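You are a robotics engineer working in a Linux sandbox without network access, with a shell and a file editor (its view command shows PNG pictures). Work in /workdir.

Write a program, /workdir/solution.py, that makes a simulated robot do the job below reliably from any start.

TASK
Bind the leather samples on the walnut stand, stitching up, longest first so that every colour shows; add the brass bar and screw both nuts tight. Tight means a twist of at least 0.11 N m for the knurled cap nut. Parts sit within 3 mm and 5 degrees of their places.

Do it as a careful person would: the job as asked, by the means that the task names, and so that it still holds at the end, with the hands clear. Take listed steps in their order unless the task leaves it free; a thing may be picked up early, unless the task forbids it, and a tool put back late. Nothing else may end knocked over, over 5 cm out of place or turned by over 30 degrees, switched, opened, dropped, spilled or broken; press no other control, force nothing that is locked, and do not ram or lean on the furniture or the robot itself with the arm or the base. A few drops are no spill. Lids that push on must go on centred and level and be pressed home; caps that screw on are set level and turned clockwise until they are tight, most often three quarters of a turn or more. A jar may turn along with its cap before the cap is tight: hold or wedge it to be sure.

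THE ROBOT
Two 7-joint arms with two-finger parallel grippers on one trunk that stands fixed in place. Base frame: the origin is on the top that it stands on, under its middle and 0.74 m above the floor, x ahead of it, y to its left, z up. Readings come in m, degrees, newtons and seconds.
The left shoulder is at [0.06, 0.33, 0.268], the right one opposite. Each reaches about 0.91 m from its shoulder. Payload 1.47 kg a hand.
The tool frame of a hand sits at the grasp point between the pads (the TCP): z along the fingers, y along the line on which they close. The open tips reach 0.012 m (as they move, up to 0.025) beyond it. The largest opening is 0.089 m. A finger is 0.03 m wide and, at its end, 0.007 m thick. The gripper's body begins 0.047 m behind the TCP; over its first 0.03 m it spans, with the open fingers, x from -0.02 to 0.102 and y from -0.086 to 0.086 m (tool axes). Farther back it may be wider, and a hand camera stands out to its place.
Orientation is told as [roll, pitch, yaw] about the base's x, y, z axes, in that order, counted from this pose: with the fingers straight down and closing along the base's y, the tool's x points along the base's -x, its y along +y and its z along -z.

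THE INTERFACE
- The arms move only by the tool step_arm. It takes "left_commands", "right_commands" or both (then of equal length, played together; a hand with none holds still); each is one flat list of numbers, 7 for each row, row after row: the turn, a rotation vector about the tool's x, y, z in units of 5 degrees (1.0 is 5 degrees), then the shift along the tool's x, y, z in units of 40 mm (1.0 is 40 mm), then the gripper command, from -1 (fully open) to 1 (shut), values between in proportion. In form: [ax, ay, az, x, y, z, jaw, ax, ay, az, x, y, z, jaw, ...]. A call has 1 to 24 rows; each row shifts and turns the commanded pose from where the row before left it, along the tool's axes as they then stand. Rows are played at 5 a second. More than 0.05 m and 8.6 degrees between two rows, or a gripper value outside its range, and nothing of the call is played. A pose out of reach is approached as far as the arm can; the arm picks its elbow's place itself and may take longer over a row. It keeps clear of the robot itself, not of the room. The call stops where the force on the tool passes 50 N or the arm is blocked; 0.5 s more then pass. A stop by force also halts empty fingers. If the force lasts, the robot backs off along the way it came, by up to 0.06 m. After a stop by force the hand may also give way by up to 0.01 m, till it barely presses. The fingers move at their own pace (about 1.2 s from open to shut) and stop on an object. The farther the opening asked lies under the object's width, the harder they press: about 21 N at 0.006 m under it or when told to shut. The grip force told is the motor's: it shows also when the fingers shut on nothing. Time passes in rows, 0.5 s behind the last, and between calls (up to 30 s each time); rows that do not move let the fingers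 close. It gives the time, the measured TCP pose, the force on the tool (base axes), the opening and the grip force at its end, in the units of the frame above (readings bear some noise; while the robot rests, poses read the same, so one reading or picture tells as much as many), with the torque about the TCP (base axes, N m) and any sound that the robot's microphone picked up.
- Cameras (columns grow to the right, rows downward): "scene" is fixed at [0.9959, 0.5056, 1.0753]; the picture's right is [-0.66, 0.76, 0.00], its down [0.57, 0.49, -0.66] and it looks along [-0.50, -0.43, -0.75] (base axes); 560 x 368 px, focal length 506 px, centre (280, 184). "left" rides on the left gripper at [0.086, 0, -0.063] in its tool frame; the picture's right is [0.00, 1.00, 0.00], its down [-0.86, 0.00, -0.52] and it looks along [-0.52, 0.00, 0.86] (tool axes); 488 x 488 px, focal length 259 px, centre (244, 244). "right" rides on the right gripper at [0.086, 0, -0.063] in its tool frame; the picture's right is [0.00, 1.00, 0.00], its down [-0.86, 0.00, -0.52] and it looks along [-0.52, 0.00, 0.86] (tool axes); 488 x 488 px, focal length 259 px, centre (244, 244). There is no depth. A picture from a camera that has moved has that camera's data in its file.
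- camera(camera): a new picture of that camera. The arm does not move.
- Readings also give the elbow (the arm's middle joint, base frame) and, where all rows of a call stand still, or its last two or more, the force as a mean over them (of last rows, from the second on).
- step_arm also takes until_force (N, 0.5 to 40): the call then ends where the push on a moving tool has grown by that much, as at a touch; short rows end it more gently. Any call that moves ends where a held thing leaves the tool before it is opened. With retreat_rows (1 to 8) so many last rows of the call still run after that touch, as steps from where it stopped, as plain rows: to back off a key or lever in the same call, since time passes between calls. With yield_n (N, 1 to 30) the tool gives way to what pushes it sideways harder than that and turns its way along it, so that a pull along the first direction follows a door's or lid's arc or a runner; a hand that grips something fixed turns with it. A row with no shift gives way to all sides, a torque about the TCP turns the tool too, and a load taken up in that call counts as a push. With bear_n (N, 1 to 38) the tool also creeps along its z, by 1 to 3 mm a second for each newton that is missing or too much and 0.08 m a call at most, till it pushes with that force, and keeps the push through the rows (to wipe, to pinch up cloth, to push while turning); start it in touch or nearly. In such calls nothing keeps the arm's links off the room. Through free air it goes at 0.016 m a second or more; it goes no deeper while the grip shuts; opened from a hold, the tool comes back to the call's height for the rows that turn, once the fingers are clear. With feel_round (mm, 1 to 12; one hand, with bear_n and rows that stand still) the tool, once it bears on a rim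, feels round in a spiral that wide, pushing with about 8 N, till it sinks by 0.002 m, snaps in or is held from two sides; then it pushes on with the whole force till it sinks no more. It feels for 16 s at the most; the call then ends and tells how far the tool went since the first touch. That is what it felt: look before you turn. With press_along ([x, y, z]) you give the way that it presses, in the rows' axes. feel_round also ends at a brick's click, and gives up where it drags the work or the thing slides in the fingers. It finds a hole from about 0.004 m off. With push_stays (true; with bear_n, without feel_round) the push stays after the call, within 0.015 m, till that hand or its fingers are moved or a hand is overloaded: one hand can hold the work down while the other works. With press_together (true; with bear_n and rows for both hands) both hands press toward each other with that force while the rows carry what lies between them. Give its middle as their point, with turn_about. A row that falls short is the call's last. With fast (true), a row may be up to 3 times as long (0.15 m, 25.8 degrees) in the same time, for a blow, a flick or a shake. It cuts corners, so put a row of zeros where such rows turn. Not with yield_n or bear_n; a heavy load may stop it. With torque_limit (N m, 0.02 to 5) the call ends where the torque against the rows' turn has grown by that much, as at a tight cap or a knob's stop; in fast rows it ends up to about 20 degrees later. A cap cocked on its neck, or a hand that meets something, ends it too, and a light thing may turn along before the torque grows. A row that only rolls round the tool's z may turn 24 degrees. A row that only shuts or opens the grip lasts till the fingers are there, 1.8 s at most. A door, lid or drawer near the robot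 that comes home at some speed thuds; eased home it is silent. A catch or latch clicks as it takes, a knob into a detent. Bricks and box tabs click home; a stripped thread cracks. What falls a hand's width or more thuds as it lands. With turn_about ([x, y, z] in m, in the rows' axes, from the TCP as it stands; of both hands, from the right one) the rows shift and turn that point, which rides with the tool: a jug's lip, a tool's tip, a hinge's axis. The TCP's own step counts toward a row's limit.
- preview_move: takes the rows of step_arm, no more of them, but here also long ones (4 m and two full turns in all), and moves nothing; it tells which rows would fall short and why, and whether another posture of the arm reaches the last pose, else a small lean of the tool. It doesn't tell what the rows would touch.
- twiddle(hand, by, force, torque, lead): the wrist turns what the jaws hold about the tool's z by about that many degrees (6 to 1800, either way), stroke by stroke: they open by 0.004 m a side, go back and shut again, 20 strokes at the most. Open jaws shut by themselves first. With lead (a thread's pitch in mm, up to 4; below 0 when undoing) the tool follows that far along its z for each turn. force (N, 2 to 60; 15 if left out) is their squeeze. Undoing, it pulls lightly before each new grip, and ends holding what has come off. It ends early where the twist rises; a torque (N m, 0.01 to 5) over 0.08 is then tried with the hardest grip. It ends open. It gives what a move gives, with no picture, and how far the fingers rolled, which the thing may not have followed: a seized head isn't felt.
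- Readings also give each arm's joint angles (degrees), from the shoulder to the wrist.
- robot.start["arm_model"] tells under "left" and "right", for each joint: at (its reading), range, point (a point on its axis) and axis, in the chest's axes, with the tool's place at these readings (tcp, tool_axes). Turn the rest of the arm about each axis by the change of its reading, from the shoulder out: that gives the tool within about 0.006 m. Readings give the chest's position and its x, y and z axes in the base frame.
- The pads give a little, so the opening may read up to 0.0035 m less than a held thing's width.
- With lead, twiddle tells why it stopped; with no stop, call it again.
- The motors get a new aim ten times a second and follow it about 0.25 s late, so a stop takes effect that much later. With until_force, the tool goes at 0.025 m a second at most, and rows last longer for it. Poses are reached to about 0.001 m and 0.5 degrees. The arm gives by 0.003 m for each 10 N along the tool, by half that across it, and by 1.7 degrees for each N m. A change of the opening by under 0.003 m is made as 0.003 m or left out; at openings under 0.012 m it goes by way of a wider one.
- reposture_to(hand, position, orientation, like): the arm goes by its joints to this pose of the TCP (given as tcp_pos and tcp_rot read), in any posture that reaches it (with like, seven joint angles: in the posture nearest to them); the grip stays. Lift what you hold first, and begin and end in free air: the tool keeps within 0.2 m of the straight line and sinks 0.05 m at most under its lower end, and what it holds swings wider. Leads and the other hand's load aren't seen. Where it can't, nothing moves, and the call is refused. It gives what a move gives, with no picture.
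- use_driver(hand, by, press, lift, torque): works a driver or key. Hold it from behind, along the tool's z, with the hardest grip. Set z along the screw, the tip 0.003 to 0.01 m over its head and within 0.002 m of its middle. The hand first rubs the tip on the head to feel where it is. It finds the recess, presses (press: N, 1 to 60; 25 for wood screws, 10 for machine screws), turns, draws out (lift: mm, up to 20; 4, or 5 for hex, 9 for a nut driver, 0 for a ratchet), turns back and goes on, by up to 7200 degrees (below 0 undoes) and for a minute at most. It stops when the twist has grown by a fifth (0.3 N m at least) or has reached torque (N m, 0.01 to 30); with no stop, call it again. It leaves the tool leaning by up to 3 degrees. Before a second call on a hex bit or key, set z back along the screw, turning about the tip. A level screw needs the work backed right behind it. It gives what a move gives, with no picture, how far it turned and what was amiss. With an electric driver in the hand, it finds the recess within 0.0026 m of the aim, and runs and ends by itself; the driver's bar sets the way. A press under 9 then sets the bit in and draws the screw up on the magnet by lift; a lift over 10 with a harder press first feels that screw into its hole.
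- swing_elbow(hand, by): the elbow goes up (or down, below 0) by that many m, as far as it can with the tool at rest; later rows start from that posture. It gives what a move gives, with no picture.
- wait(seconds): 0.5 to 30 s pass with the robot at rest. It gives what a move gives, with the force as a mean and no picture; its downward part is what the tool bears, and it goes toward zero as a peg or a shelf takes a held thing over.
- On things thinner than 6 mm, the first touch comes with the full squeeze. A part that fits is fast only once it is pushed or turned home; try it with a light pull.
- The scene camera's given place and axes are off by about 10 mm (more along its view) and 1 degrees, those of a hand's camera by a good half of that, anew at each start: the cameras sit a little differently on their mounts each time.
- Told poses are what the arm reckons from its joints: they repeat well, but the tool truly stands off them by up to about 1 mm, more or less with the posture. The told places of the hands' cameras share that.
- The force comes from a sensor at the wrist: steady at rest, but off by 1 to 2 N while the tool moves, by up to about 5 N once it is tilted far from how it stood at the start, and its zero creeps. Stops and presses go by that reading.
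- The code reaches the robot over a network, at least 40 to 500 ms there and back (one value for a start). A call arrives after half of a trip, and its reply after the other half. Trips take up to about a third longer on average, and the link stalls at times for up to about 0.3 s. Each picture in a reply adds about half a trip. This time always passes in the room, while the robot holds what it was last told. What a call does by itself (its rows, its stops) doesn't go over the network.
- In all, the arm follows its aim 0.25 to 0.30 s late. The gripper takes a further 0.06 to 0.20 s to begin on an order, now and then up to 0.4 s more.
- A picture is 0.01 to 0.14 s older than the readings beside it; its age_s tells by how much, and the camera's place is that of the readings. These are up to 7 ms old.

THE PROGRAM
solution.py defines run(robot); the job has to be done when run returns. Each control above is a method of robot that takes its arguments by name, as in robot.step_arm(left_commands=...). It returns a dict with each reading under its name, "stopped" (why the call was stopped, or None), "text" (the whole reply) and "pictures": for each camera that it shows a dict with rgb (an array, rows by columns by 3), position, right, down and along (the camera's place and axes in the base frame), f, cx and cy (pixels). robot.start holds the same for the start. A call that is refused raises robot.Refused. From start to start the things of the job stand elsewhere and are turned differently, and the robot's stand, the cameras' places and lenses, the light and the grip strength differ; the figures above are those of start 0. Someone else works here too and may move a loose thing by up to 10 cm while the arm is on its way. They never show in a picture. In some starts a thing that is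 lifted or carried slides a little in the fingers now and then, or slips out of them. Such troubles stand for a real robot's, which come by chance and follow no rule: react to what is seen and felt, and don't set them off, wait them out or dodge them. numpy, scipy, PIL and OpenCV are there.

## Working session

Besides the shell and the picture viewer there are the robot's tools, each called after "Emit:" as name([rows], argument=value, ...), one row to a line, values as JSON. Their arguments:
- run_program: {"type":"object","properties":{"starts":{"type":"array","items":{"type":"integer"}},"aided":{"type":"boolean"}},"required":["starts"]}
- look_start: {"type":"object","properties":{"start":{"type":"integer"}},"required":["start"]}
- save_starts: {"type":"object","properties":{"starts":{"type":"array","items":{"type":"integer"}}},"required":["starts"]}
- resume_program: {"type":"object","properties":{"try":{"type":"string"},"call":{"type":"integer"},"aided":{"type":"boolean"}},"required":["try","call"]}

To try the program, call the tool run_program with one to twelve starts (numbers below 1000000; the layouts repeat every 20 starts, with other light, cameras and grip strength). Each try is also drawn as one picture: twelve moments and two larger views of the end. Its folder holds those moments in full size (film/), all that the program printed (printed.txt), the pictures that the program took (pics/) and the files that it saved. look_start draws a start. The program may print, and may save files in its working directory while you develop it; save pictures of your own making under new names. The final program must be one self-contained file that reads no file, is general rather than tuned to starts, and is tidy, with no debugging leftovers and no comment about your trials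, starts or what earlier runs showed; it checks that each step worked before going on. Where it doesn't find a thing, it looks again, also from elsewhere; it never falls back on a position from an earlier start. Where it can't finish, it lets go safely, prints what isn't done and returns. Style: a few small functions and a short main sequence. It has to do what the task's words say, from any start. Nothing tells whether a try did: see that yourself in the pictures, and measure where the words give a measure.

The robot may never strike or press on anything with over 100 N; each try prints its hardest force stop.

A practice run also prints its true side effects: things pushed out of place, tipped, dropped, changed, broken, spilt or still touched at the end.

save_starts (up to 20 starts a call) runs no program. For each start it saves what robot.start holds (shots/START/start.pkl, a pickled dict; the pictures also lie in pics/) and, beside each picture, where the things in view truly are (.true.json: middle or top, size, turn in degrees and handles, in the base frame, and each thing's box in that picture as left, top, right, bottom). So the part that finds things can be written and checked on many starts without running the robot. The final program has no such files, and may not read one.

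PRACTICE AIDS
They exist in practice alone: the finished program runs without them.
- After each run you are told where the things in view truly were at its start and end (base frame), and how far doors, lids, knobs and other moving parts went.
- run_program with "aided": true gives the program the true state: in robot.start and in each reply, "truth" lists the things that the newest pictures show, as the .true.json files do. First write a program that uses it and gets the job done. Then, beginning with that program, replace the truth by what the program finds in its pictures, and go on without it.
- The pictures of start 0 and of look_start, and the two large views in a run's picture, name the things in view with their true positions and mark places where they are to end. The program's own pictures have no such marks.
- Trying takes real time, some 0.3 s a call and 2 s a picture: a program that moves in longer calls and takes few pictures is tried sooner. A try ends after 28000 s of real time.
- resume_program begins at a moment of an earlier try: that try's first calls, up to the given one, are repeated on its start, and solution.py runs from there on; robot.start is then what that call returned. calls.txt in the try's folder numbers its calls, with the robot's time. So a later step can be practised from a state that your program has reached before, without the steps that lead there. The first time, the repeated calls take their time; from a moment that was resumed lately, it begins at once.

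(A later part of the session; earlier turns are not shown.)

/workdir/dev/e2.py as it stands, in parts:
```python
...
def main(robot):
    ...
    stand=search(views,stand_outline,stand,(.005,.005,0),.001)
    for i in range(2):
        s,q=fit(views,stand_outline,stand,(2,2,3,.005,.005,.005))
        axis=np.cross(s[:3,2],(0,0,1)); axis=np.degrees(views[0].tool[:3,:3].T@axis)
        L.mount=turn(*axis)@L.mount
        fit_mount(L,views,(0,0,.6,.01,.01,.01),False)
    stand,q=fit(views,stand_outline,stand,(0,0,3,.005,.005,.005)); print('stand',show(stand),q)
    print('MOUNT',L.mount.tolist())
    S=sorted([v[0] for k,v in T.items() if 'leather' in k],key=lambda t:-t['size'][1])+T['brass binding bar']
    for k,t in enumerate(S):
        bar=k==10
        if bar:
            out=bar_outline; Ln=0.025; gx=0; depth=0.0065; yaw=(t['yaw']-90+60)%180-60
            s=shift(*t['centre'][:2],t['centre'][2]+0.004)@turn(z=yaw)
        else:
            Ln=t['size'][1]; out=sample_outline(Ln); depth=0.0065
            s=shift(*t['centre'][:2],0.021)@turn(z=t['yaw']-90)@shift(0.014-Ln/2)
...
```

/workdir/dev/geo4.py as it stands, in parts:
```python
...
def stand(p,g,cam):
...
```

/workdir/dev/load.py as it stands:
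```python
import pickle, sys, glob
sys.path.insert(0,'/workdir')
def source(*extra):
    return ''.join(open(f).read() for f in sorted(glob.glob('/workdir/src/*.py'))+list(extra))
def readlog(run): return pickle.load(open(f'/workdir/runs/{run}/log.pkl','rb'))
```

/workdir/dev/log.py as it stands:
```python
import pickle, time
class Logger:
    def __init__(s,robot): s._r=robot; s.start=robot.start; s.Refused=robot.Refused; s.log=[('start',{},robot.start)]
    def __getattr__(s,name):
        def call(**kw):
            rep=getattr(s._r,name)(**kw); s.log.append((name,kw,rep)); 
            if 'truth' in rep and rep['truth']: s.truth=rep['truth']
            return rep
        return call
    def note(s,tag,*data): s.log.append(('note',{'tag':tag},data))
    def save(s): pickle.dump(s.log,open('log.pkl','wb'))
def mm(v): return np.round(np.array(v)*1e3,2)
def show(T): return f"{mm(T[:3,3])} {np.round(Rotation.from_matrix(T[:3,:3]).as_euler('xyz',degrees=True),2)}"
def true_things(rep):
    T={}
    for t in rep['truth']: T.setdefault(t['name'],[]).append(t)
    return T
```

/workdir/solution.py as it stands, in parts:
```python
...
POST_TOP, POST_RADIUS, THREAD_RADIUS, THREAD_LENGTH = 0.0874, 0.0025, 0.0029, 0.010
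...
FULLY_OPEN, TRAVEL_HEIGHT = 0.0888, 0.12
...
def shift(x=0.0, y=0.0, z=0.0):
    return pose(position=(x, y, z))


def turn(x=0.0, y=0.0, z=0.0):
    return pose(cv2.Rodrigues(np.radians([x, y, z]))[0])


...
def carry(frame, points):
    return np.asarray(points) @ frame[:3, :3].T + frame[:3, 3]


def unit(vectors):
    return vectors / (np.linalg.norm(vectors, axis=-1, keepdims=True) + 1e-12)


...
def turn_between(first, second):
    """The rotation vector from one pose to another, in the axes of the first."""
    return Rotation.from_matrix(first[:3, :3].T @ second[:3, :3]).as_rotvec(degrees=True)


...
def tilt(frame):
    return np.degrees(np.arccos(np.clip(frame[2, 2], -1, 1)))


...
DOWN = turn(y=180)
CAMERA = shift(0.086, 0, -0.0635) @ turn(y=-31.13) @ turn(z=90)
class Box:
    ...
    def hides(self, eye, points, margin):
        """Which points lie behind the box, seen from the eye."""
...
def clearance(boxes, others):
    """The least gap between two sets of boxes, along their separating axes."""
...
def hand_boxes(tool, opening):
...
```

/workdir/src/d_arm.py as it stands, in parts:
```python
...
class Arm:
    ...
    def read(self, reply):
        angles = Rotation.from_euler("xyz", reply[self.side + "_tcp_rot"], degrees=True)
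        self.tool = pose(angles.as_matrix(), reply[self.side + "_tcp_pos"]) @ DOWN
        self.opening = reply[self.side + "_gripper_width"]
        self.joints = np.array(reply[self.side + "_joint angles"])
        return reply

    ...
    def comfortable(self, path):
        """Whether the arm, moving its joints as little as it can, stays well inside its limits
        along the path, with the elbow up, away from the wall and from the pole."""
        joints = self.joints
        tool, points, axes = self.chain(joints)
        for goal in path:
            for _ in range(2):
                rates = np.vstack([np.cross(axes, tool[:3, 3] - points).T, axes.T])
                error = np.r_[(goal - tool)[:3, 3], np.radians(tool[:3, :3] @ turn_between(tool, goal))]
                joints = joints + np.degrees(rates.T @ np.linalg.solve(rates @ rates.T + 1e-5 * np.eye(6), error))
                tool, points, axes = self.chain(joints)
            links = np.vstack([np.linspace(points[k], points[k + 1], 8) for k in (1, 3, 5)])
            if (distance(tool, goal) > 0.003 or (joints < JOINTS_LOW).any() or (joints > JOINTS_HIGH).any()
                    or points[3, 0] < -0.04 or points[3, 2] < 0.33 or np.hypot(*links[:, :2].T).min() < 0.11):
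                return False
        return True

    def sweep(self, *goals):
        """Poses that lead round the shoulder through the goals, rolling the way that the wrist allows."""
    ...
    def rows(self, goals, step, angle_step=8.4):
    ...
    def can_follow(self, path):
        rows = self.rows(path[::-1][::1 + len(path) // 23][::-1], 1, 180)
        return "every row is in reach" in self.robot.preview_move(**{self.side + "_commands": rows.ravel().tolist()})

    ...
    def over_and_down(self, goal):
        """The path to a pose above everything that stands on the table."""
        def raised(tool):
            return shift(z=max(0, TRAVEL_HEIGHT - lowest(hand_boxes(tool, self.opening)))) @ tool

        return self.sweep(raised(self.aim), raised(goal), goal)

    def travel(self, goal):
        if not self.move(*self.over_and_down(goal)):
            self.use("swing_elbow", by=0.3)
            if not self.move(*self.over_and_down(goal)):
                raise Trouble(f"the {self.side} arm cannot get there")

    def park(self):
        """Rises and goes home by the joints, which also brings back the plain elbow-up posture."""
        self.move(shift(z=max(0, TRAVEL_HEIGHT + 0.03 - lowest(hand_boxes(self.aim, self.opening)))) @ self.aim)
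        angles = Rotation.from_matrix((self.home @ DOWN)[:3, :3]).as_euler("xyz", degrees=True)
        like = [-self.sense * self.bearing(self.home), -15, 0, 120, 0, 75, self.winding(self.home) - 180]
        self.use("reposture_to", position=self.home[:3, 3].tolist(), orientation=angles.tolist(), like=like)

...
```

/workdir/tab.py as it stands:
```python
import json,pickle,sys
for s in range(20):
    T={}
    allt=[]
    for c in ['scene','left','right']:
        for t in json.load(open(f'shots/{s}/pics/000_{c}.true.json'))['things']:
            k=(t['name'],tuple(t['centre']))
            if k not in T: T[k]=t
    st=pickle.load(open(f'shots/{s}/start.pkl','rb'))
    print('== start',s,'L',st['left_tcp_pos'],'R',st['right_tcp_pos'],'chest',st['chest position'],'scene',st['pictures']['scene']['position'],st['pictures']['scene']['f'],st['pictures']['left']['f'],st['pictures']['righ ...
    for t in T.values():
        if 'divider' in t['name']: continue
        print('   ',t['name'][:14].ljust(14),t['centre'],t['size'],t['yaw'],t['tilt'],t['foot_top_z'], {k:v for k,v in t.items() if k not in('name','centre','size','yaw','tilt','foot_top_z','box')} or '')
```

View /workdir/m.png

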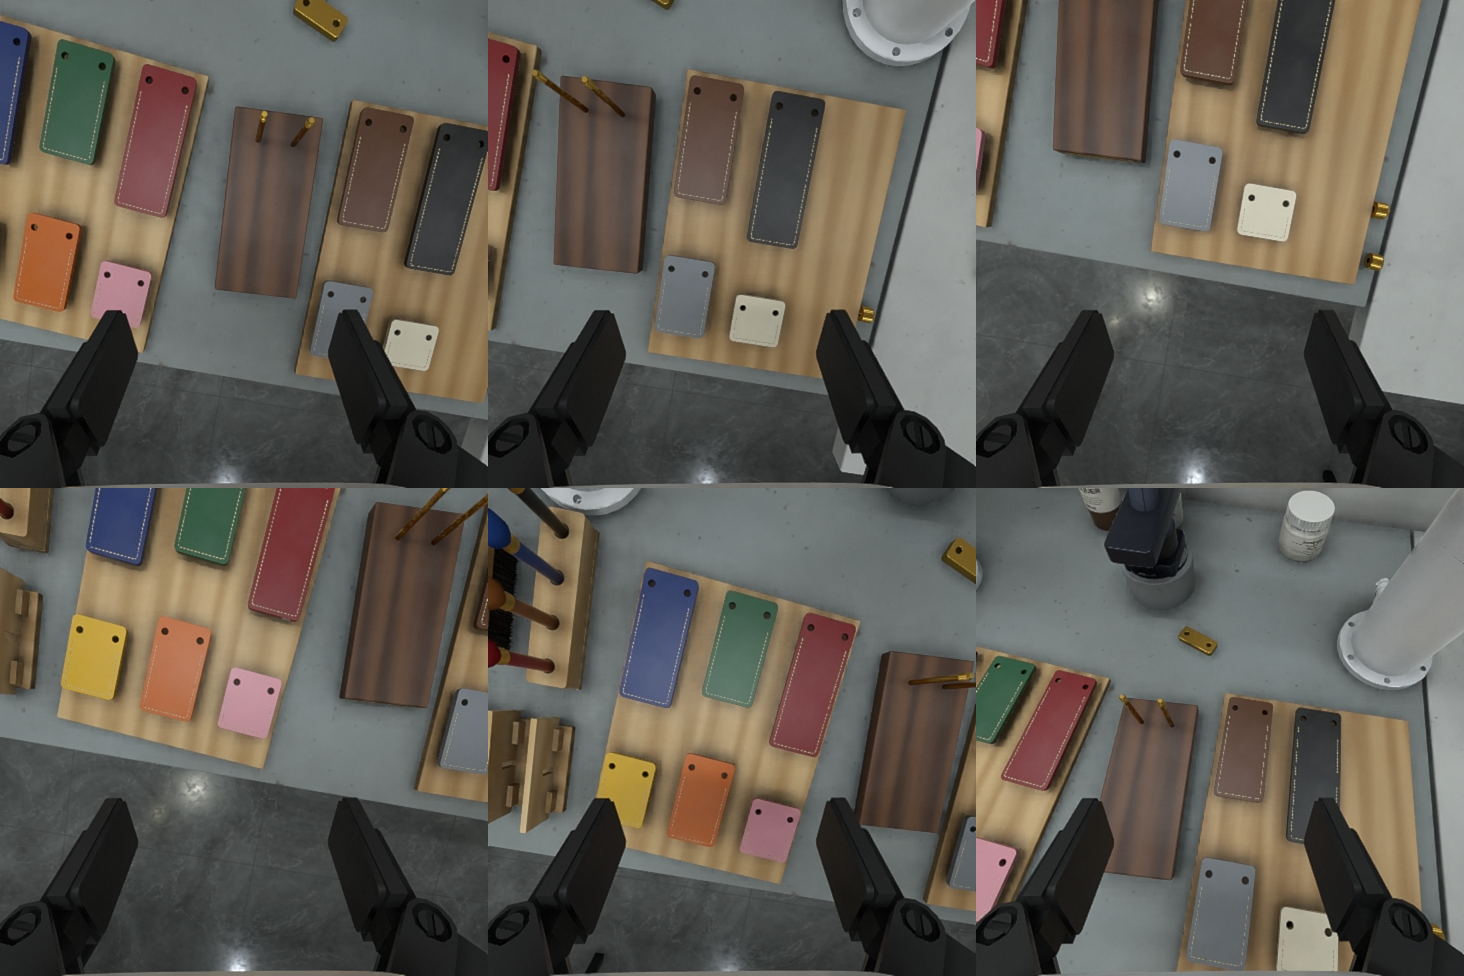

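```bash
cd /workdir; cat > /tmp/m2.py <<'EOF'
import sys; sys.path.insert(0,'/workdir/dev')
from load import *
import numpy as np, cv2
ims=[]
for run in sys.argv[1:]:
    log=readlog(run)
    for i,(n,kw,rep) in enumerate(log):
        if n=='camera' and log[i+1][0]=='note' and log[i+1][1]['tag']=='brass':
            p=list(rep['pictures'].values())[0]
            c=p['rgb'][192-48:192+48,244-48:244+48]
            c=cv2.resize(c,None,fx=3,fy=3,interpolation=cv2.INTER_CUBIC); cv2.putText(c,run[4:],(2,12),0,0.45,(255,255,255))
            ims.append(c)
while len(ims)%5: ims.append(ims[0]*0)
M=np.vstack([np.hstack(ims[k:k+5]) for k in range(0,len(ims),5)])
cv2.imwrite('/workdir/m.png',M[...,::-1])
EOF
python3 /tmp/m2.py 016_start0 016_start8 016_start9 016_start14; python3 tab.py | grep -E "==|nut|bar" | cut -c1-110 | sed 's/ L .*//'
```

```text
== start 0
    walnut sample  [0.293, 0.058, 0.044] [0.09, 0.19, 0.087] 94.0 0 [0.0, 0.087] 
== start 1
    walnut sample  [0.311, 0.062, 0.044] [0.09, 0.19, 0.087] 91.0 0 [0.0, 0.087] 
== start 2
    walnut sample  [0.27, 0.052, 0.044] [0.09, 0.19, 0.087] 97.0 0 [0.0, 0.087] 
== start 3
    walnut sample  [0.244, 0.055, 0.044] [0.09, 0.19, 0.087] 88.0 0 [0.0, 0.087] 
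== start 4
    walnut sample  [0.231, 0.046, 0.044] [0.09, 0.19, 0.087] 93.0 0 [0.0, 0.087] 
== start 5
    walnut sample  [0.282, 0.062, 0.044] [0.09, 0.19, 0.087] 87.0 0 [0.0, 0.087] 
== start 6
    walnut sample  [0.23, 0.065, 0.044] [0.09, 0.19, 0.087] 90.0 0 [0.0, 0.087] 
== start 7
    walnut sample  [0.232, 0.069, 0.044] [0.09, 0.19, 0.087] 90.0 0 [0.0, 0.087] 
== start 8
    walnut sample  [0.288, 0.046, 0.044] [0.09, 0.19, 0.087] 87.0 0 [0.0, 0.087] 
== start 9
    walnut sample  [0.312, 0.046, 0.044] [0.09, 0.19, 0.087] 91.0 0 [0.0, 0.087] 
== start 10
    walnut sample  [0.302, 0.06, 0.044] [0.09, 0.19, 0.087] 89.0 0 [0.0, 0.087] 
== start 11
    walnut sample  [0.231, 0.046, 0.044] [0.09, 0.19, 0.087] 87.0 0 [0.0, 0.087] 
== start 12
    walnut sample  [0.314, 0.044, 0.044] [0.09, 0.19, 0.087] 90.0 0 [0.0, 0.087] 
== start 13
    walnut sample  [0.32, 0.062, 0.044] [0.09, 0.19, 0.087] 86.0 0 [0.0, 0.087] 
== start 14
    walnut sample  [0.36, 0.049, 0.044] [0.09, 0.19, 0.087] -91.0 0 [0.0, 0.087] 
== start 15
    walnut sample  [0.263, 0.053, 0.044] [0.09, 0.19, 0.087] 92.0 0 [0.0, 0.087] 
== start 16
    walnut sample  [0.284, 0.05, 0.044] [0.09, 0.19, 0.087] 87.0 0 [0.0, 0.087] 
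== start 17
    walnut sample  [0.272, 0.057, 0.044] [0.09, 0.19, 0.087] -93.0 0 [0.0, 0.087] 
== start 18
    walnut sample  [0.244, 0.05, 0.044] [0.09, 0.19, 0.087] 94.0 0 [0.0, 0.087] 
== start 19
    walnut sample  [0.305, 0.055, 0.044] [0.09, 0.19, 0.087] 86.0 0 [0.0, 0.087] 
```

View /workdir/m.png

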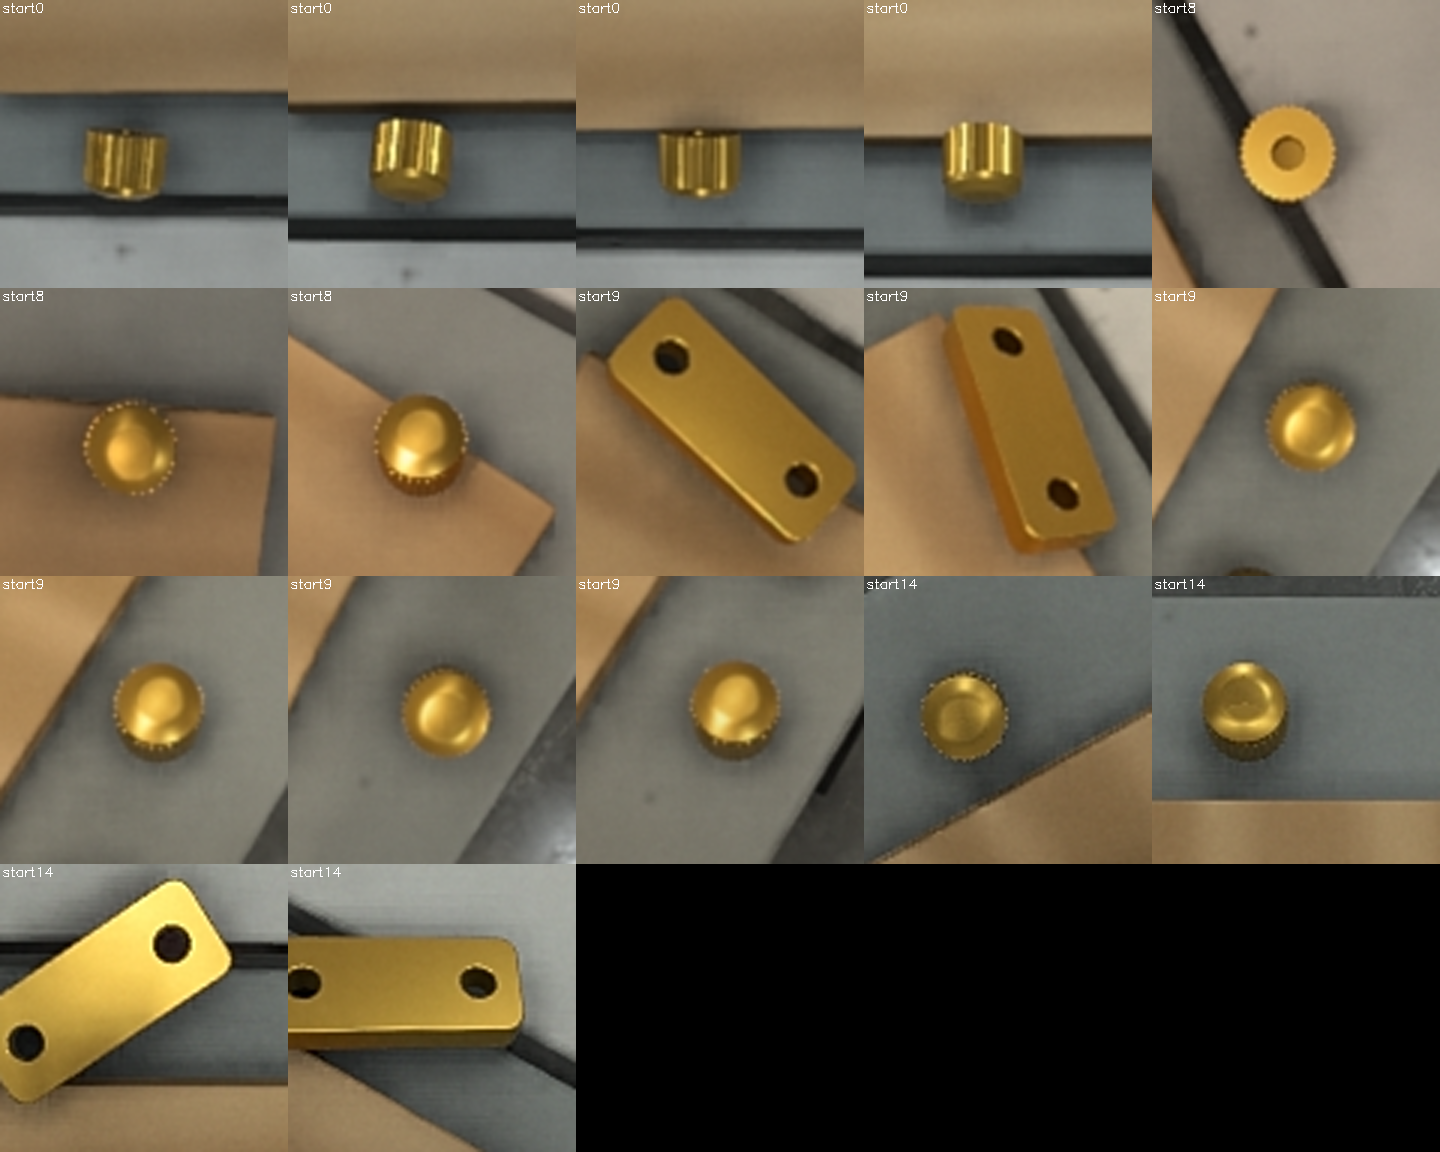

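```bash
cd /workdir; python3 tab.py | grep -E "==|knurled|brass b" | sed 's/ L .*//; s/knurled cap nu/nut/; s/brass binding /bar/' | cut -c1-100 | paste -sd' ' | sed 's/== /\n/g; s/  */ /g'; python3 tab.py | grep -E "==" | cut -c1-200 | head -20
```

```text
start 0 bar [0.095, 0.075, 0.004] [0.054, 0.022, 0.008] 69.0 0 [0.0, 0.008] nut [0.445, 0.375, 0.009] [0.017, 0.017, 0.014] 2.0 88 [-0.003, 0.02] nut [0.389, 0.367, 0.009] [0.017, 0.017, 0.014] 173.0 88 [-0.003, 0.02] 
start 1 bar [0.295, 0.328, 0.012] [0.054, 0.022, 0.008] -155.0 0 [0.008, 0.016] nut [0.115, 0.224, 0.007] [0.017, 0.017, 0.014] 176.0 0 [0.0, 0.014] nut [0.162, 0.309, 0.015] [0.017, 0.017, 0.014] -49.0 0 [0.008, 0.022] 
start 2 bar [0.212, 0.352, 0.012] [0.054, 0.022, 0.008] -141.0 0 [0.008, 0.016] nut [0.488, 0.169, 0.007] [0.017, 0.017, 0.014] 18.0 0 [0.0, 0.014] nut [0.415, 0.066, 0.007] [0.017, 0.017, 0.014] 80.0 0 [0.0, 0.014] 
start 3 bar [0.315, 0.321, 0.012] [0.054, 0.022, 0.008] 127.0 0 [0.008, 0.016] nut [0.461, 0.348, 0.007] [0.017, 0.017, 0.014] -21.0 0 [0.0, 0.014] nut [0.095, 0.175, 0.007] [0.017, 0.017, 0.014] 69.0 0 [0.0, 0.014] 
start 4 bar [0.453, 0.318, 0.012] [0.054, 0.022, 0.008] 75.0 0 [0.008, 0.016] nut [0.164, 0.325, 0.015] [0.017, 0.017, 0.014] -30.0 0 [0.008, 0.022] nut [0.328, 0.367, 0.007] [0.017, 0.017, 0.014] 134.0 0 [0.0, 0.014] 
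start 5 bar [0.093, 0.125, 0.004] [0.054, 0.022, 0.008] -95.0 0 [0.0, 0.008] nut [0.26, 0.351, 0.015] [0.017, 0.017, 0.014] -84.0 0 [0.008, 0.022] nut [0.177, 0.31, 0.015] [0.017, 0.017, 0.014] -13.0 0 [0.008, 0.022] 
start 6 bar [0.467, 0.295, 0.004] [0.054, 0.022, 0.008] 93.0 0 [0.0, 0.008] nut [0.292, 0.371, 0.009] [0.017, 0.017, 0.014] -5.0 88 [-0.004, 0.021] nut [0.249, 0.303, 0.015] [0.017, 0.017, 0.014] 179.0 0 [0.008, 0.022] 
start 7 bar [0.072, 0.149, 0.004] [0.054, 0.022, 0.008] -122.0 0 [0.0, 0.008] nut [0.269, 0.296, 0.015] [0.017, 0.017, 0.014] 75.0 0 [0.008, 0.022] nut [0.183, 0.37, 0.011] [0.017, 0.017, 0.014] 99.0 33 [-0.001, 0.022] 
start 8 bar [0.09, 0.164, 0.004] [0.054, 0.022, 0.008] 49.0 0 [0.0, 0.008] nut [0.177, 0.392, 0.007] [0.017, 0.017, 0.014] 111.0 180 [0.0, 0.014] nut [0.443, 0.34, 0.015] [0.017, 0.017, 0.014] -131.0 0 [0.008, 0.022] 
start 9 bar [0.174, 0.363, 0.011] [0.054, 0.022, 0.008] 168.0 29 [0.0, 0.023] nut [0.47, 0.244, 0.007] [0.017, 0.017, 0.014] -68.0 0 [0.0, 0.014] nut [0.48, 0.2, 0.007] [0.017, 0.017, 0.014] -19.0 0 [0.0, 0.014] 
start 10 bar [0.176, 0.319, 0.012] [0.054, 0.022, 0.008] 152.0 0 [0.008, 0.016] nut [0.092, 0.057, 0.007] [0.017, 0.017, 0.014] -71.0 0 [0.0, 0.014] nut [0.436, 0.375, 0.009] [0.017, 0.017, 0.014] 179.0 88 [0.0, 0.018] 
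start 11 bar [0.177, 0.347, 0.012] [0.054, 0.022, 0.008] -178.0 0 [0.008, 0.016] nut [0.019, 0.188, 0.007] [0.017, 0.017, 0.014] 101.0 0 [0.0, 0.014] nut [0.419, 0.324, 0.015] [0.017, 0.017, 0.014] 160.0 0 [0.008, 0.022] 
start 12 bar [0.25, 0.385, 0.008] [0.054, 0.022, 0.008] 92.0 9 [0.0, 0.016] nut [0.165, 0.028, 0.007] [0.017, 0.017, 0.014] -68.0 0 [0.0, 0.014] nut [0.442, 0.051, 0.007] [0.017, 0.017, 0.014] 50.0 0 [0.0, 0.014] 
start 13 bar [0.201, 0.327, 0.012] [0.054, 0.022, 0.008] 90.0 0 [0.008, 0.016] nut [0.334, 0.239, 0.015] [0.017, 0.017, 0.014] 20.0 0 [0.008, 0.022] nut [0.302, 0.374, 0.007] [0.017, 0.017, 0.014] -174.0 0 [0.0, 0.014] 
start 14 nut [0.47, 0.245, 0.007] [0.017, 0.017, 0.014] -143.0 0 [0.0, 0.014] nut [0.017, 0.256, 0.007] [0.017, 0.017, 0.014] 98.0 0 [0.0, 0.014] 
start 15 bar [0.458, 0.215, 0.011] [0.054, 0.022, 0.008] -115.0 20 [0.0, 0.022] nut [0.382, 0.317, 0.015] [0.017, 0.017, 0.014] -114.0 0 [0.008, 0.022] nut [0.446, 0.332, 0.015] [0.017, 0.017, 0.014] 10.0 0 [0.008, 0.022] 
start 16 bar [0.103, 0.097, 0.004] [0.054, 0.022, 0.008] 170.0 0 [0.0, 0.008] nut [0.101, 0.035, 0.007] [0.017, 0.017, 0.014] -100.0 0 [0.0, 0.014] nut [0.423, 0.013, 0.007] [0.017, 0.017, 0.014] 174.0 0 [0.0, 0.014] 
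start 17 bar [0.371, 0.375, 0.009] [0.054, 0.022, 0.008] -151.0 12 [0.0, 0.017] nut [0.215, 0.317, 0.015] [0.017, 0.017, 0.014] -1.0 0 [0.008, 0.022] nut [0.408, 0.009, 0.007] [0.017, 0.017, 0.014] 6.0 0 [0.0, 0.014] 
start 18 bar [0.263, 0.352, 0.012] [0.054, 0.022, 0.008] -160.0 0 [0.008, 0.016] nut [0.164, 0.316, 0.015] [0.017, 0.017, 0.014] -135.0 0 [0.008, 0.022] nut [0.1, 0.239, 0.007] [0.017, 0.017, 0.014] -146.0 0 [0.0, 0.014] 
start 19 bar [0.456, 0.331, 0.011] [0.054, 0.022, 0.008] -179.0 15 [0.0, 0.022] nut [0.054, 0.087, 0.007] [0.017, 0.017, 0.014] -67.0 0 [0.0, 0.014] nut [0.461, 0.253, 0.011] [0.017, 0.017, 0.014] -104.0 33 [-0.001, 0.022] 
== start 0 L [0.3701, 0.1251, 0.3596] R [0.55, -0.3303, 0.2167] chest [0.0, -0.0001, 0.2681] scene [0.9959 0.5056 1.0753] 505.5 258.7 258.7
== start 1 L [0.3642, 0.1421, 0.324] R [0.5498, -0.3302, 0.324] chest [0.0001, 0.0001, 0.2681] scene [0.9861 0.1365 0.7143] 496.7 258.7 258.7
== start 2 L [0.3728, 0.1214, 0.3165] R [0.5501, -0.3301, 0.3166] chest [-0.0001, 0.0, 0.2681] scene [0.9249 0.0123 0.8131] 473.4 258.7 258.7
== start 3 L [0.4397, 0.1458, 0.2637] R [0.5495, -0.3301, 0.2635] chest [-0.0002, -0.0, 0.2681] scene [ 0.8962 -0.178   0.7858] 480.7 258.7 258.7
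== start 4 L [0.3558, 0.1636, 0.3305] R [0.5498, -0.3302, 0.3308] chest [-0.0001, -0.0001, 0.268] scene [0.8086 0.0953 0.921 ] 422.5 258.7 258.7
== start 5 L [0.4392, 0.1462, 0.2698] R [0.5497, -0.3302, 0.2698] chest [-0.0001, 0.0, 0.2679] scene [0.2104 0.6887 0.7743] 485.3 258.7 258.7
== start 6 L [0.4162, 0.2014, 0.2976] R [0.5497, -0.3302, 0.2974] chest [0.0, -0.0001, 0.2679] scene [ 1.0168 -0.1472  0.6603] 505.5 258.7 258.7
== start 7 L [0.4157, 0.2034, 0.2811] R [0.4337, -0.3306, 0.2809] chest [0.0001, -0.0001, 0.2681] scene [0.8682 0.2528 0.696 ] 464.6 258.7 258.7
== start 8 L [0.3645, 0.1422, 0.3691] R [0.5499, -0.3299, 0.2163] chest [0.0, 0.0001, 0.268] scene [ 0.8415 -0.0646  0.8764] 497.6 258.7 258.7
== start 9 L [0.3808, 0.0921, 0.35] R [0.6653, -0.3303, 0.2164] chest [-0.0002, 0.0, 0.2681] scene [ 0.9886 -0.0922  0.8307] 479.6 258.7 258.7
== start 10 L [0.3733, 0.1183, 0.3648] R [0.5499, -0.3293, 0.2165] chest [0.0, 0.0, 0.268] scene [ 0.897  -0.191   0.7837] 460.5 258.7 258.7
== start 11 L [0.3744, 0.1137, 0.3689] R [0.5497, -0.331, 0.2161] chest [-0.0001, -0.0001, 0.2681] scene [ 1.0115 -0.1353  0.6414] 505.5 258.7 258.7
== start 12 L [0.3887, 0.0506, 0.2842] R [0.4341, -0.33, 0.2844] chest [-0.0002, -0.0001, 0.268] scene [0.2286 0.6308 0.8402] 441.6 258.7 258.7
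== start 13 L [0.356, 0.1627, 0.3619] R [0.5498, -0.3307, 0.2158] chest [0.0001, -0.0002, 0.268] scene [0.7212 0.3434 0.897 ] 453.8 258.7 258.7
== start 14 L [0.446, 0.1225, 0.2781] R [0.4344, -0.3298, 0.2783] chest [0.0, 0.0, 0.2679] scene [ 0.7445 -0.1527  0.8624] 504.5 258.7 258.7
== start 15 L [0.4293, 0.1729, 0.2934] R [0.4339, -0.3304, 0.2932] chest [0.0001, 0.0, 0.268] scene [0.8594 0.132  0.7653] 413.5 258.7 258.7
== start 16 L [0.3857, 0.0649, 0.3357] R [0.4343, -0.3305, 0.3356] chest [-0.0001, 0.0, 0.2681] scene [ 0.1502 -0.5583  0.8286] 498.8 258.7 258.7
== start 17 L [0.438, 0.148, 0.2807] R [0.4337, -0.3303, 0.2809] chest [-0.0, -0.0001, 0.268] scene [ 0.8424 -0.2078  0.741 ] 454.1 258.7 258.7
== start 18 L [0.4177, 0.1987, 0.29] R [0.4338, -0.3298, 0.29] chest [0.0001, -0.0001, 0.2679] scene [1.1509 0.3087 0.9055] 505.5 258.7 258.7
== start 19 L [0.4391, 0.1464, 0.2868] R [0.4337, -0.3297, 0.2868] chest [-0.0, 0.0002, 0.2681] scene [ 0.6367 -0.3138  0.8942] 445.1 258.7 258.7
```

```bash
cd /workdir; cat > /tmp/m3.py <<'EOF'
import sys; sys.path.insert(0,'/workdir/dev')
from load import *
exec(source())
ims=[]
for run in sys.argv[1:]:
    log=readlog(run); k=0
    for i,(n,kw,rep) in enumerate(log):
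        if n=='camera' and log[i+1][0]=='note' and log[i+1][1]['tag']=='survey':
            k+=1
            if k==6:
                p=list(rep['pictures'].values())[0]
                im=cv2.resize(p['rgb'],None,fx=1.5,fy=1.5,interpolation=cv2.INTER_CUBIC)
                R=np.array([p['right'],p['down'],p['along']])
                for x in np.arange(-0.2,0.21,0.05):
                    for y in np.arange(-0.2,0.5,0.05):
                        q=R@(np.array([x,y,0])-p['position']); u=(p['f']*q[:2]/q[2]+244)*1.5
                        cv2.circle(im,tuple(int(a) for a in u),2,(255,0,0) if abs(x)<1e-6 or abs(y)<1e-6 else (0,255,0),-1)
                ims.append(im[:400])
M=np.vstack([np.hstack(ims[k:k+2]) for k in range(0,len(ims),2)])
cv2.imwrite('/workdir/m.png',M[...,::-1])
EOF
python3 /tmp/m3.py 016_start0 016_start8 016_start9 016_start14; python3 - <<'EOF'
import json,collections
for s in range(20):
    T={}
    for c in ['scene','left','right']:
        for t in json.load(open(f'/workdir/shots/{s}/pics/000_{c}.true.json'))['things']:
            T[(t['name'],tuple(t['centre']))]=t
    print(s,[(t['name'][:13],t['centre'][:2]) for t in T.values() if not any(k in t['name'] for k in ('leather','nut','bar'))], min(t['centre'][1] for t in T.values() if 'leather' in t['name']))
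EOF
```

```text
0 [('short divider', [0.391, -0.328]), ('short divider', [0.391, -0.37])] -0.241
1 [('short divider', [0.391, -0.328]), ('short divider', [0.391, -0.37])] -0.233
2 [('short divider', [0.391, -0.328]), ('short divider', [0.391, -0.37])] -0.224
3 [('short divider', [0.391, -0.328]), ('short divider', [0.391, -0.37])] -0.24
4 [('sample board', [0.308, 0.234]), ('short divider', [0.391, -0.328])] -0.245
5 [('short divider', [0.391, -0.328]), ('short divider', [0.391, -0.37])] -0.246
6 [('short divider', [0.391, -0.328]), ('short divider', [0.391, -0.37])] -0.236
7 [('short divider', [0.391, -0.328]), ('red dauber', [0.281, -0.33])] -0.198
8 [('short divider', [0.391, -0.328]), ('short divider', [0.391, -0.37])] -0.259
9 [('short divider', [0.391, -0.328]), ('short divider', [0.391, -0.37])] -0.24
10 [('short divider', [0.391, -0.328]), ('short divider', [0.391, -0.37])] -0.244
11 [('short divider', [0.391, -0.328]), ('short divider', [0.391, -0.37])] -0.238
12 [('short divider', [0.391, -0.328]), ('red dauber', [0.281, -0.33])] -0.251
13 [('short divider', [0.391, -0.328]), ('short divider', [0.391, -0.37])] -0.224
14 [('short divider', [0.391, -0.328]), ('short divider', [0.391, -0.37]), ('red dauber', [0.281, -0.33])] -0.244
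15 [('short divider', [0.391, -0.328]), ('red dauber', [0.281, -0.33])] -0.226
16 [('red dauber', [0.281, -0.33]), ('short divider', [0.391, -0.328])] -0.242
17 [('short divider', [0.391, -0.328]), ('red dauber', [0.281, -0.33])] -0.237
18 [('short divider', [0.391, -0.328]), ('red dauber', [0.281, -0.33])] -0.227
19 [('short divider', [0.391, -0.328]), ('short divider', [0.391, -0.37])] -0.236
```

View /workdir/m.png

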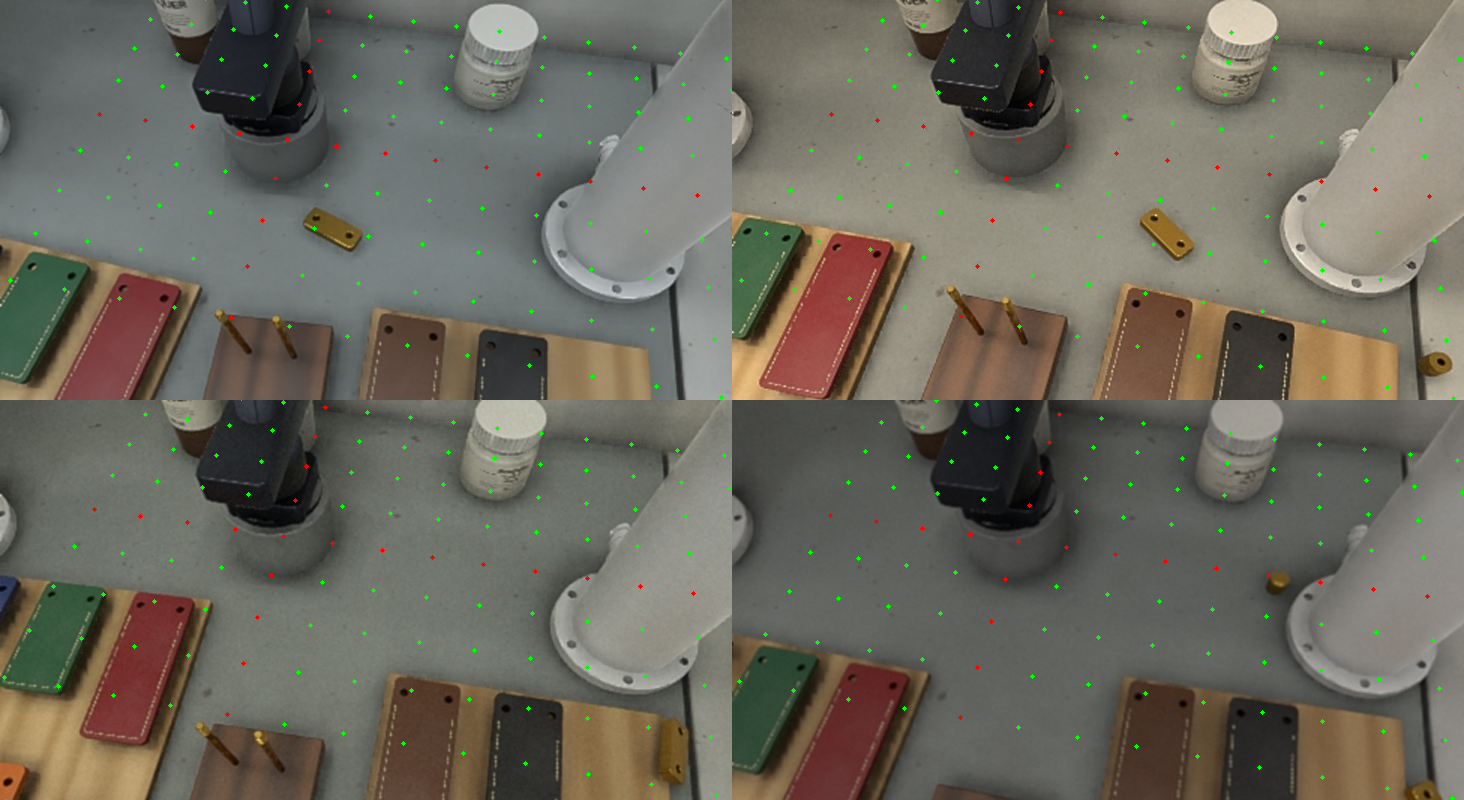

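```bash
cd /workdir; python3 - <<'EOF'
import pickle,cv2,numpy as np
ims=[]
for s in (1,6,11,5,16,9):
    st=pickle.load(open(f'shots/{s}/start.pkl','rb')); p=st['pictures']['scene']
    im=cv2.resize(p['rgb'],None,fx=1.3,fy=1.3,interpolation=cv2.INTER_CUBIC)
    R=np.array([p['right'],p['down'],p['along']])
    for z in np.arange(0,0.61,0.1):
        q=R@(np.array([0,0,z])-p['position']); u=(p['f']*q[:2]/q[2]+(p['cx'],p['cy']))*1.3
        cv2.circle(im,tuple(int(a) for a in u),2,(255,0,0),-1)
    ims.append(im)
M=np.vstack([np.hstack(ims[k:k+2]) for k in range(0,len(ims),2)])
cv2.imwrite('/workdir/m.png',M[...,::-1])
EOF
```

```text
(no output)
```

View /workdir/m.png

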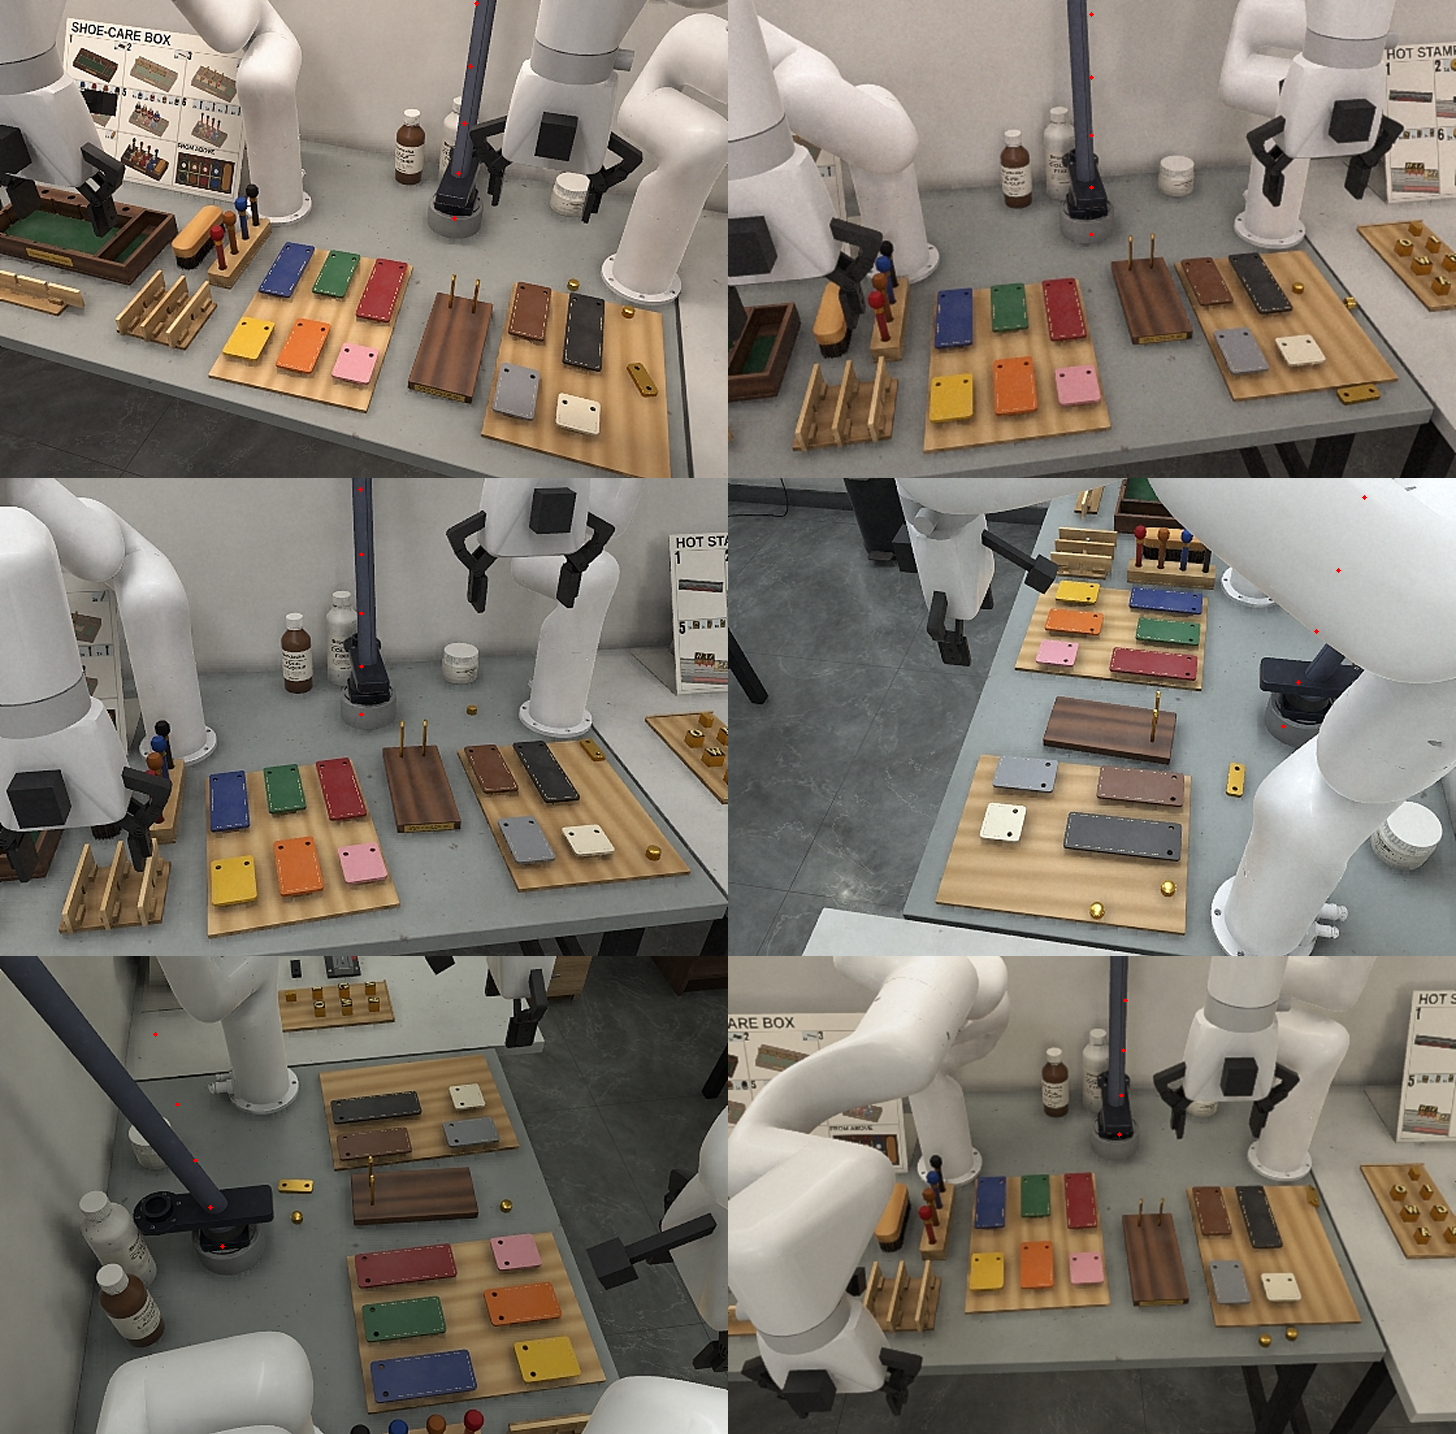

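```bash
cd /workdir; sed -i 's/np.hypot(\*links\[:, :2\].T).min() < 0.11/np.hypot(*links[:, :2].T).min() < 0.09/' src/d_arm.py
cat > dev/s2.py <<'EOF'
SURVEY=[(0.36,0.04,25),(0.36,0.2,25),(0.48,0.2,25),(0.47,-0.08,25),(0.34,-0.14,25),(0.33,0.14,50)]
I4=np.eye(4)
FIXED=[Box(I4,(-.05,.05),(-.05,.05),(0,.05)),Box(I4,(-.1,.08),(-.028,.028),(0,.115)),Box(I4,(-.025,.02),(-.02,.02),(0,1)),
       Box(I4,(-.5,-.045),(-1,1),(0,.15)),Box(I4,(-.5,-.12),(-1,1),(0,1)),Box(I4,(-1,1),(-1,1),(-1,0.025))]+[Box(shift(.06,y)@turn(z=a),(-.05,.05),(-.05,.05),(0,.33)) for y in (-.33,.33) for a in (0,)]
def viewpoints(point):
    for reach,pitch,roll in itertools.product((0.15,0.2,0.27),(0,20,40,60),range(0,360,30)):
        tool=turn(z=roll)@turn(y=pitch)@DOWN
        yield reach,shift(*point-carry(tool@CAMERA,reach*unit(np.array([0,-0.2,1]))))@tool
def run(robot):
    robot=Logger(robot)
    try: main(robot)
    finally: robot.save()
def main(robot):
    L,R=Arm(robot,'left'),Arm(robot,'right')
    for A in (R,L): A.park()
    T={}
    def look(A,tag):
        v=A.look(); robot.note(tag)
        for t in robot.truth:
            if 'brass b' in t['name'] or 'cap nut' in t['name'] or 'stand' in t['name']:
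                if not any(np.linalg.norm(np.subtract(t['centre'],u['centre']))<0.01 for u in T.values()): T[len(T)]=t
    for x,y,p in SURVEY:
        g=shift(x,y,0.19)@turn(z=10)@turn(y=p)@DOWN
        L.travel(g); look(L,'survey')
    t=[t for t in T.values() if 'stand' in t['name']][0]; stand=shift(*t['centre'][:2])@turn(z=t['yaw']-90)@shift(-0.065)
    obst=FIXED+[Box(stand,(-.004,.004),(-.022,.022),(0,POST_TOP))]
    busy=L
    def use(A):
        nonlocal busy
        if A is not busy: busy.park(); busy=A
    for A in (L,R):
        use(A)
        for x,yaw in ((0.03,0),(0.07,0),(0.0,40*A.sense)):
            A.travel(stand@shift(x,0,0.14)@turn(z=yaw)@DOWN); look(A,'stand')
    for t in [t for t in T.values() if 'stand' not in t['name']]:
        taken=[]; out=[]; pt=np.array(t['centre'])
        for n in range(3):
            t0=time.time(); C=[]
            for reach,g in viewpoints(pt):
                ray=unit((g@CAMERA)[:3,3]-pt)
                if any(ray@o>0.87 for o in taken) or any(b.hides((g@CAMERA)[:3,3],pt[None],0.01)[0] for b in FIXED[:5]+FIXED[6:]): continue
                for A in (L,R): C.append((0.5*(A is not busy)+reach*10+(1-ray[2])*2+np.linalg.norm(turn_between(A.aim,g))/300,A,g,ray,reach))
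            C.sort(key=lambda c:c[0]); tries=0
            for e,A,g,ray,reach in C:
                if clearance(hand_boxes(g,FULLY_OPEN),obst)<0.015: continue
                path=A.over_and_down(g)
                if not A.comfortable(path) or any(clearance(hand_boxes(p,FULLY_OPEN),obst)<0.01 for p in path): continue
                use(A); tries+=1
                if A.can_follow(path): break
            else: out.append(('no view',len(C))); break
            dt=time.time()-t0
            try: A.travel(g)
            except Trouble as e: print('TROUBLE',e,A.stopped); 
            look(A,'brass'); taken.append(ray)
            out.append((A.side[0],tries,reach,round(tilt(g@DOWN)),round(dt)))
        print(t['centre'],out)
    busy.park()
    A=L; rows=A.rows(A.sweep(shift(0.15,0,0.3)@DOWN)[::4]+[shift(0.01,0,0.3)@DOWN],1,180)
    print(robot.preview_move(left_commands=rows.ravel().tolist())[:300])
EOF
cat src/*.py dev/log.py dev/s2.py > solution.py; python3 -c "exec(open('solution.py').read())"
```

```text
(no output)
```

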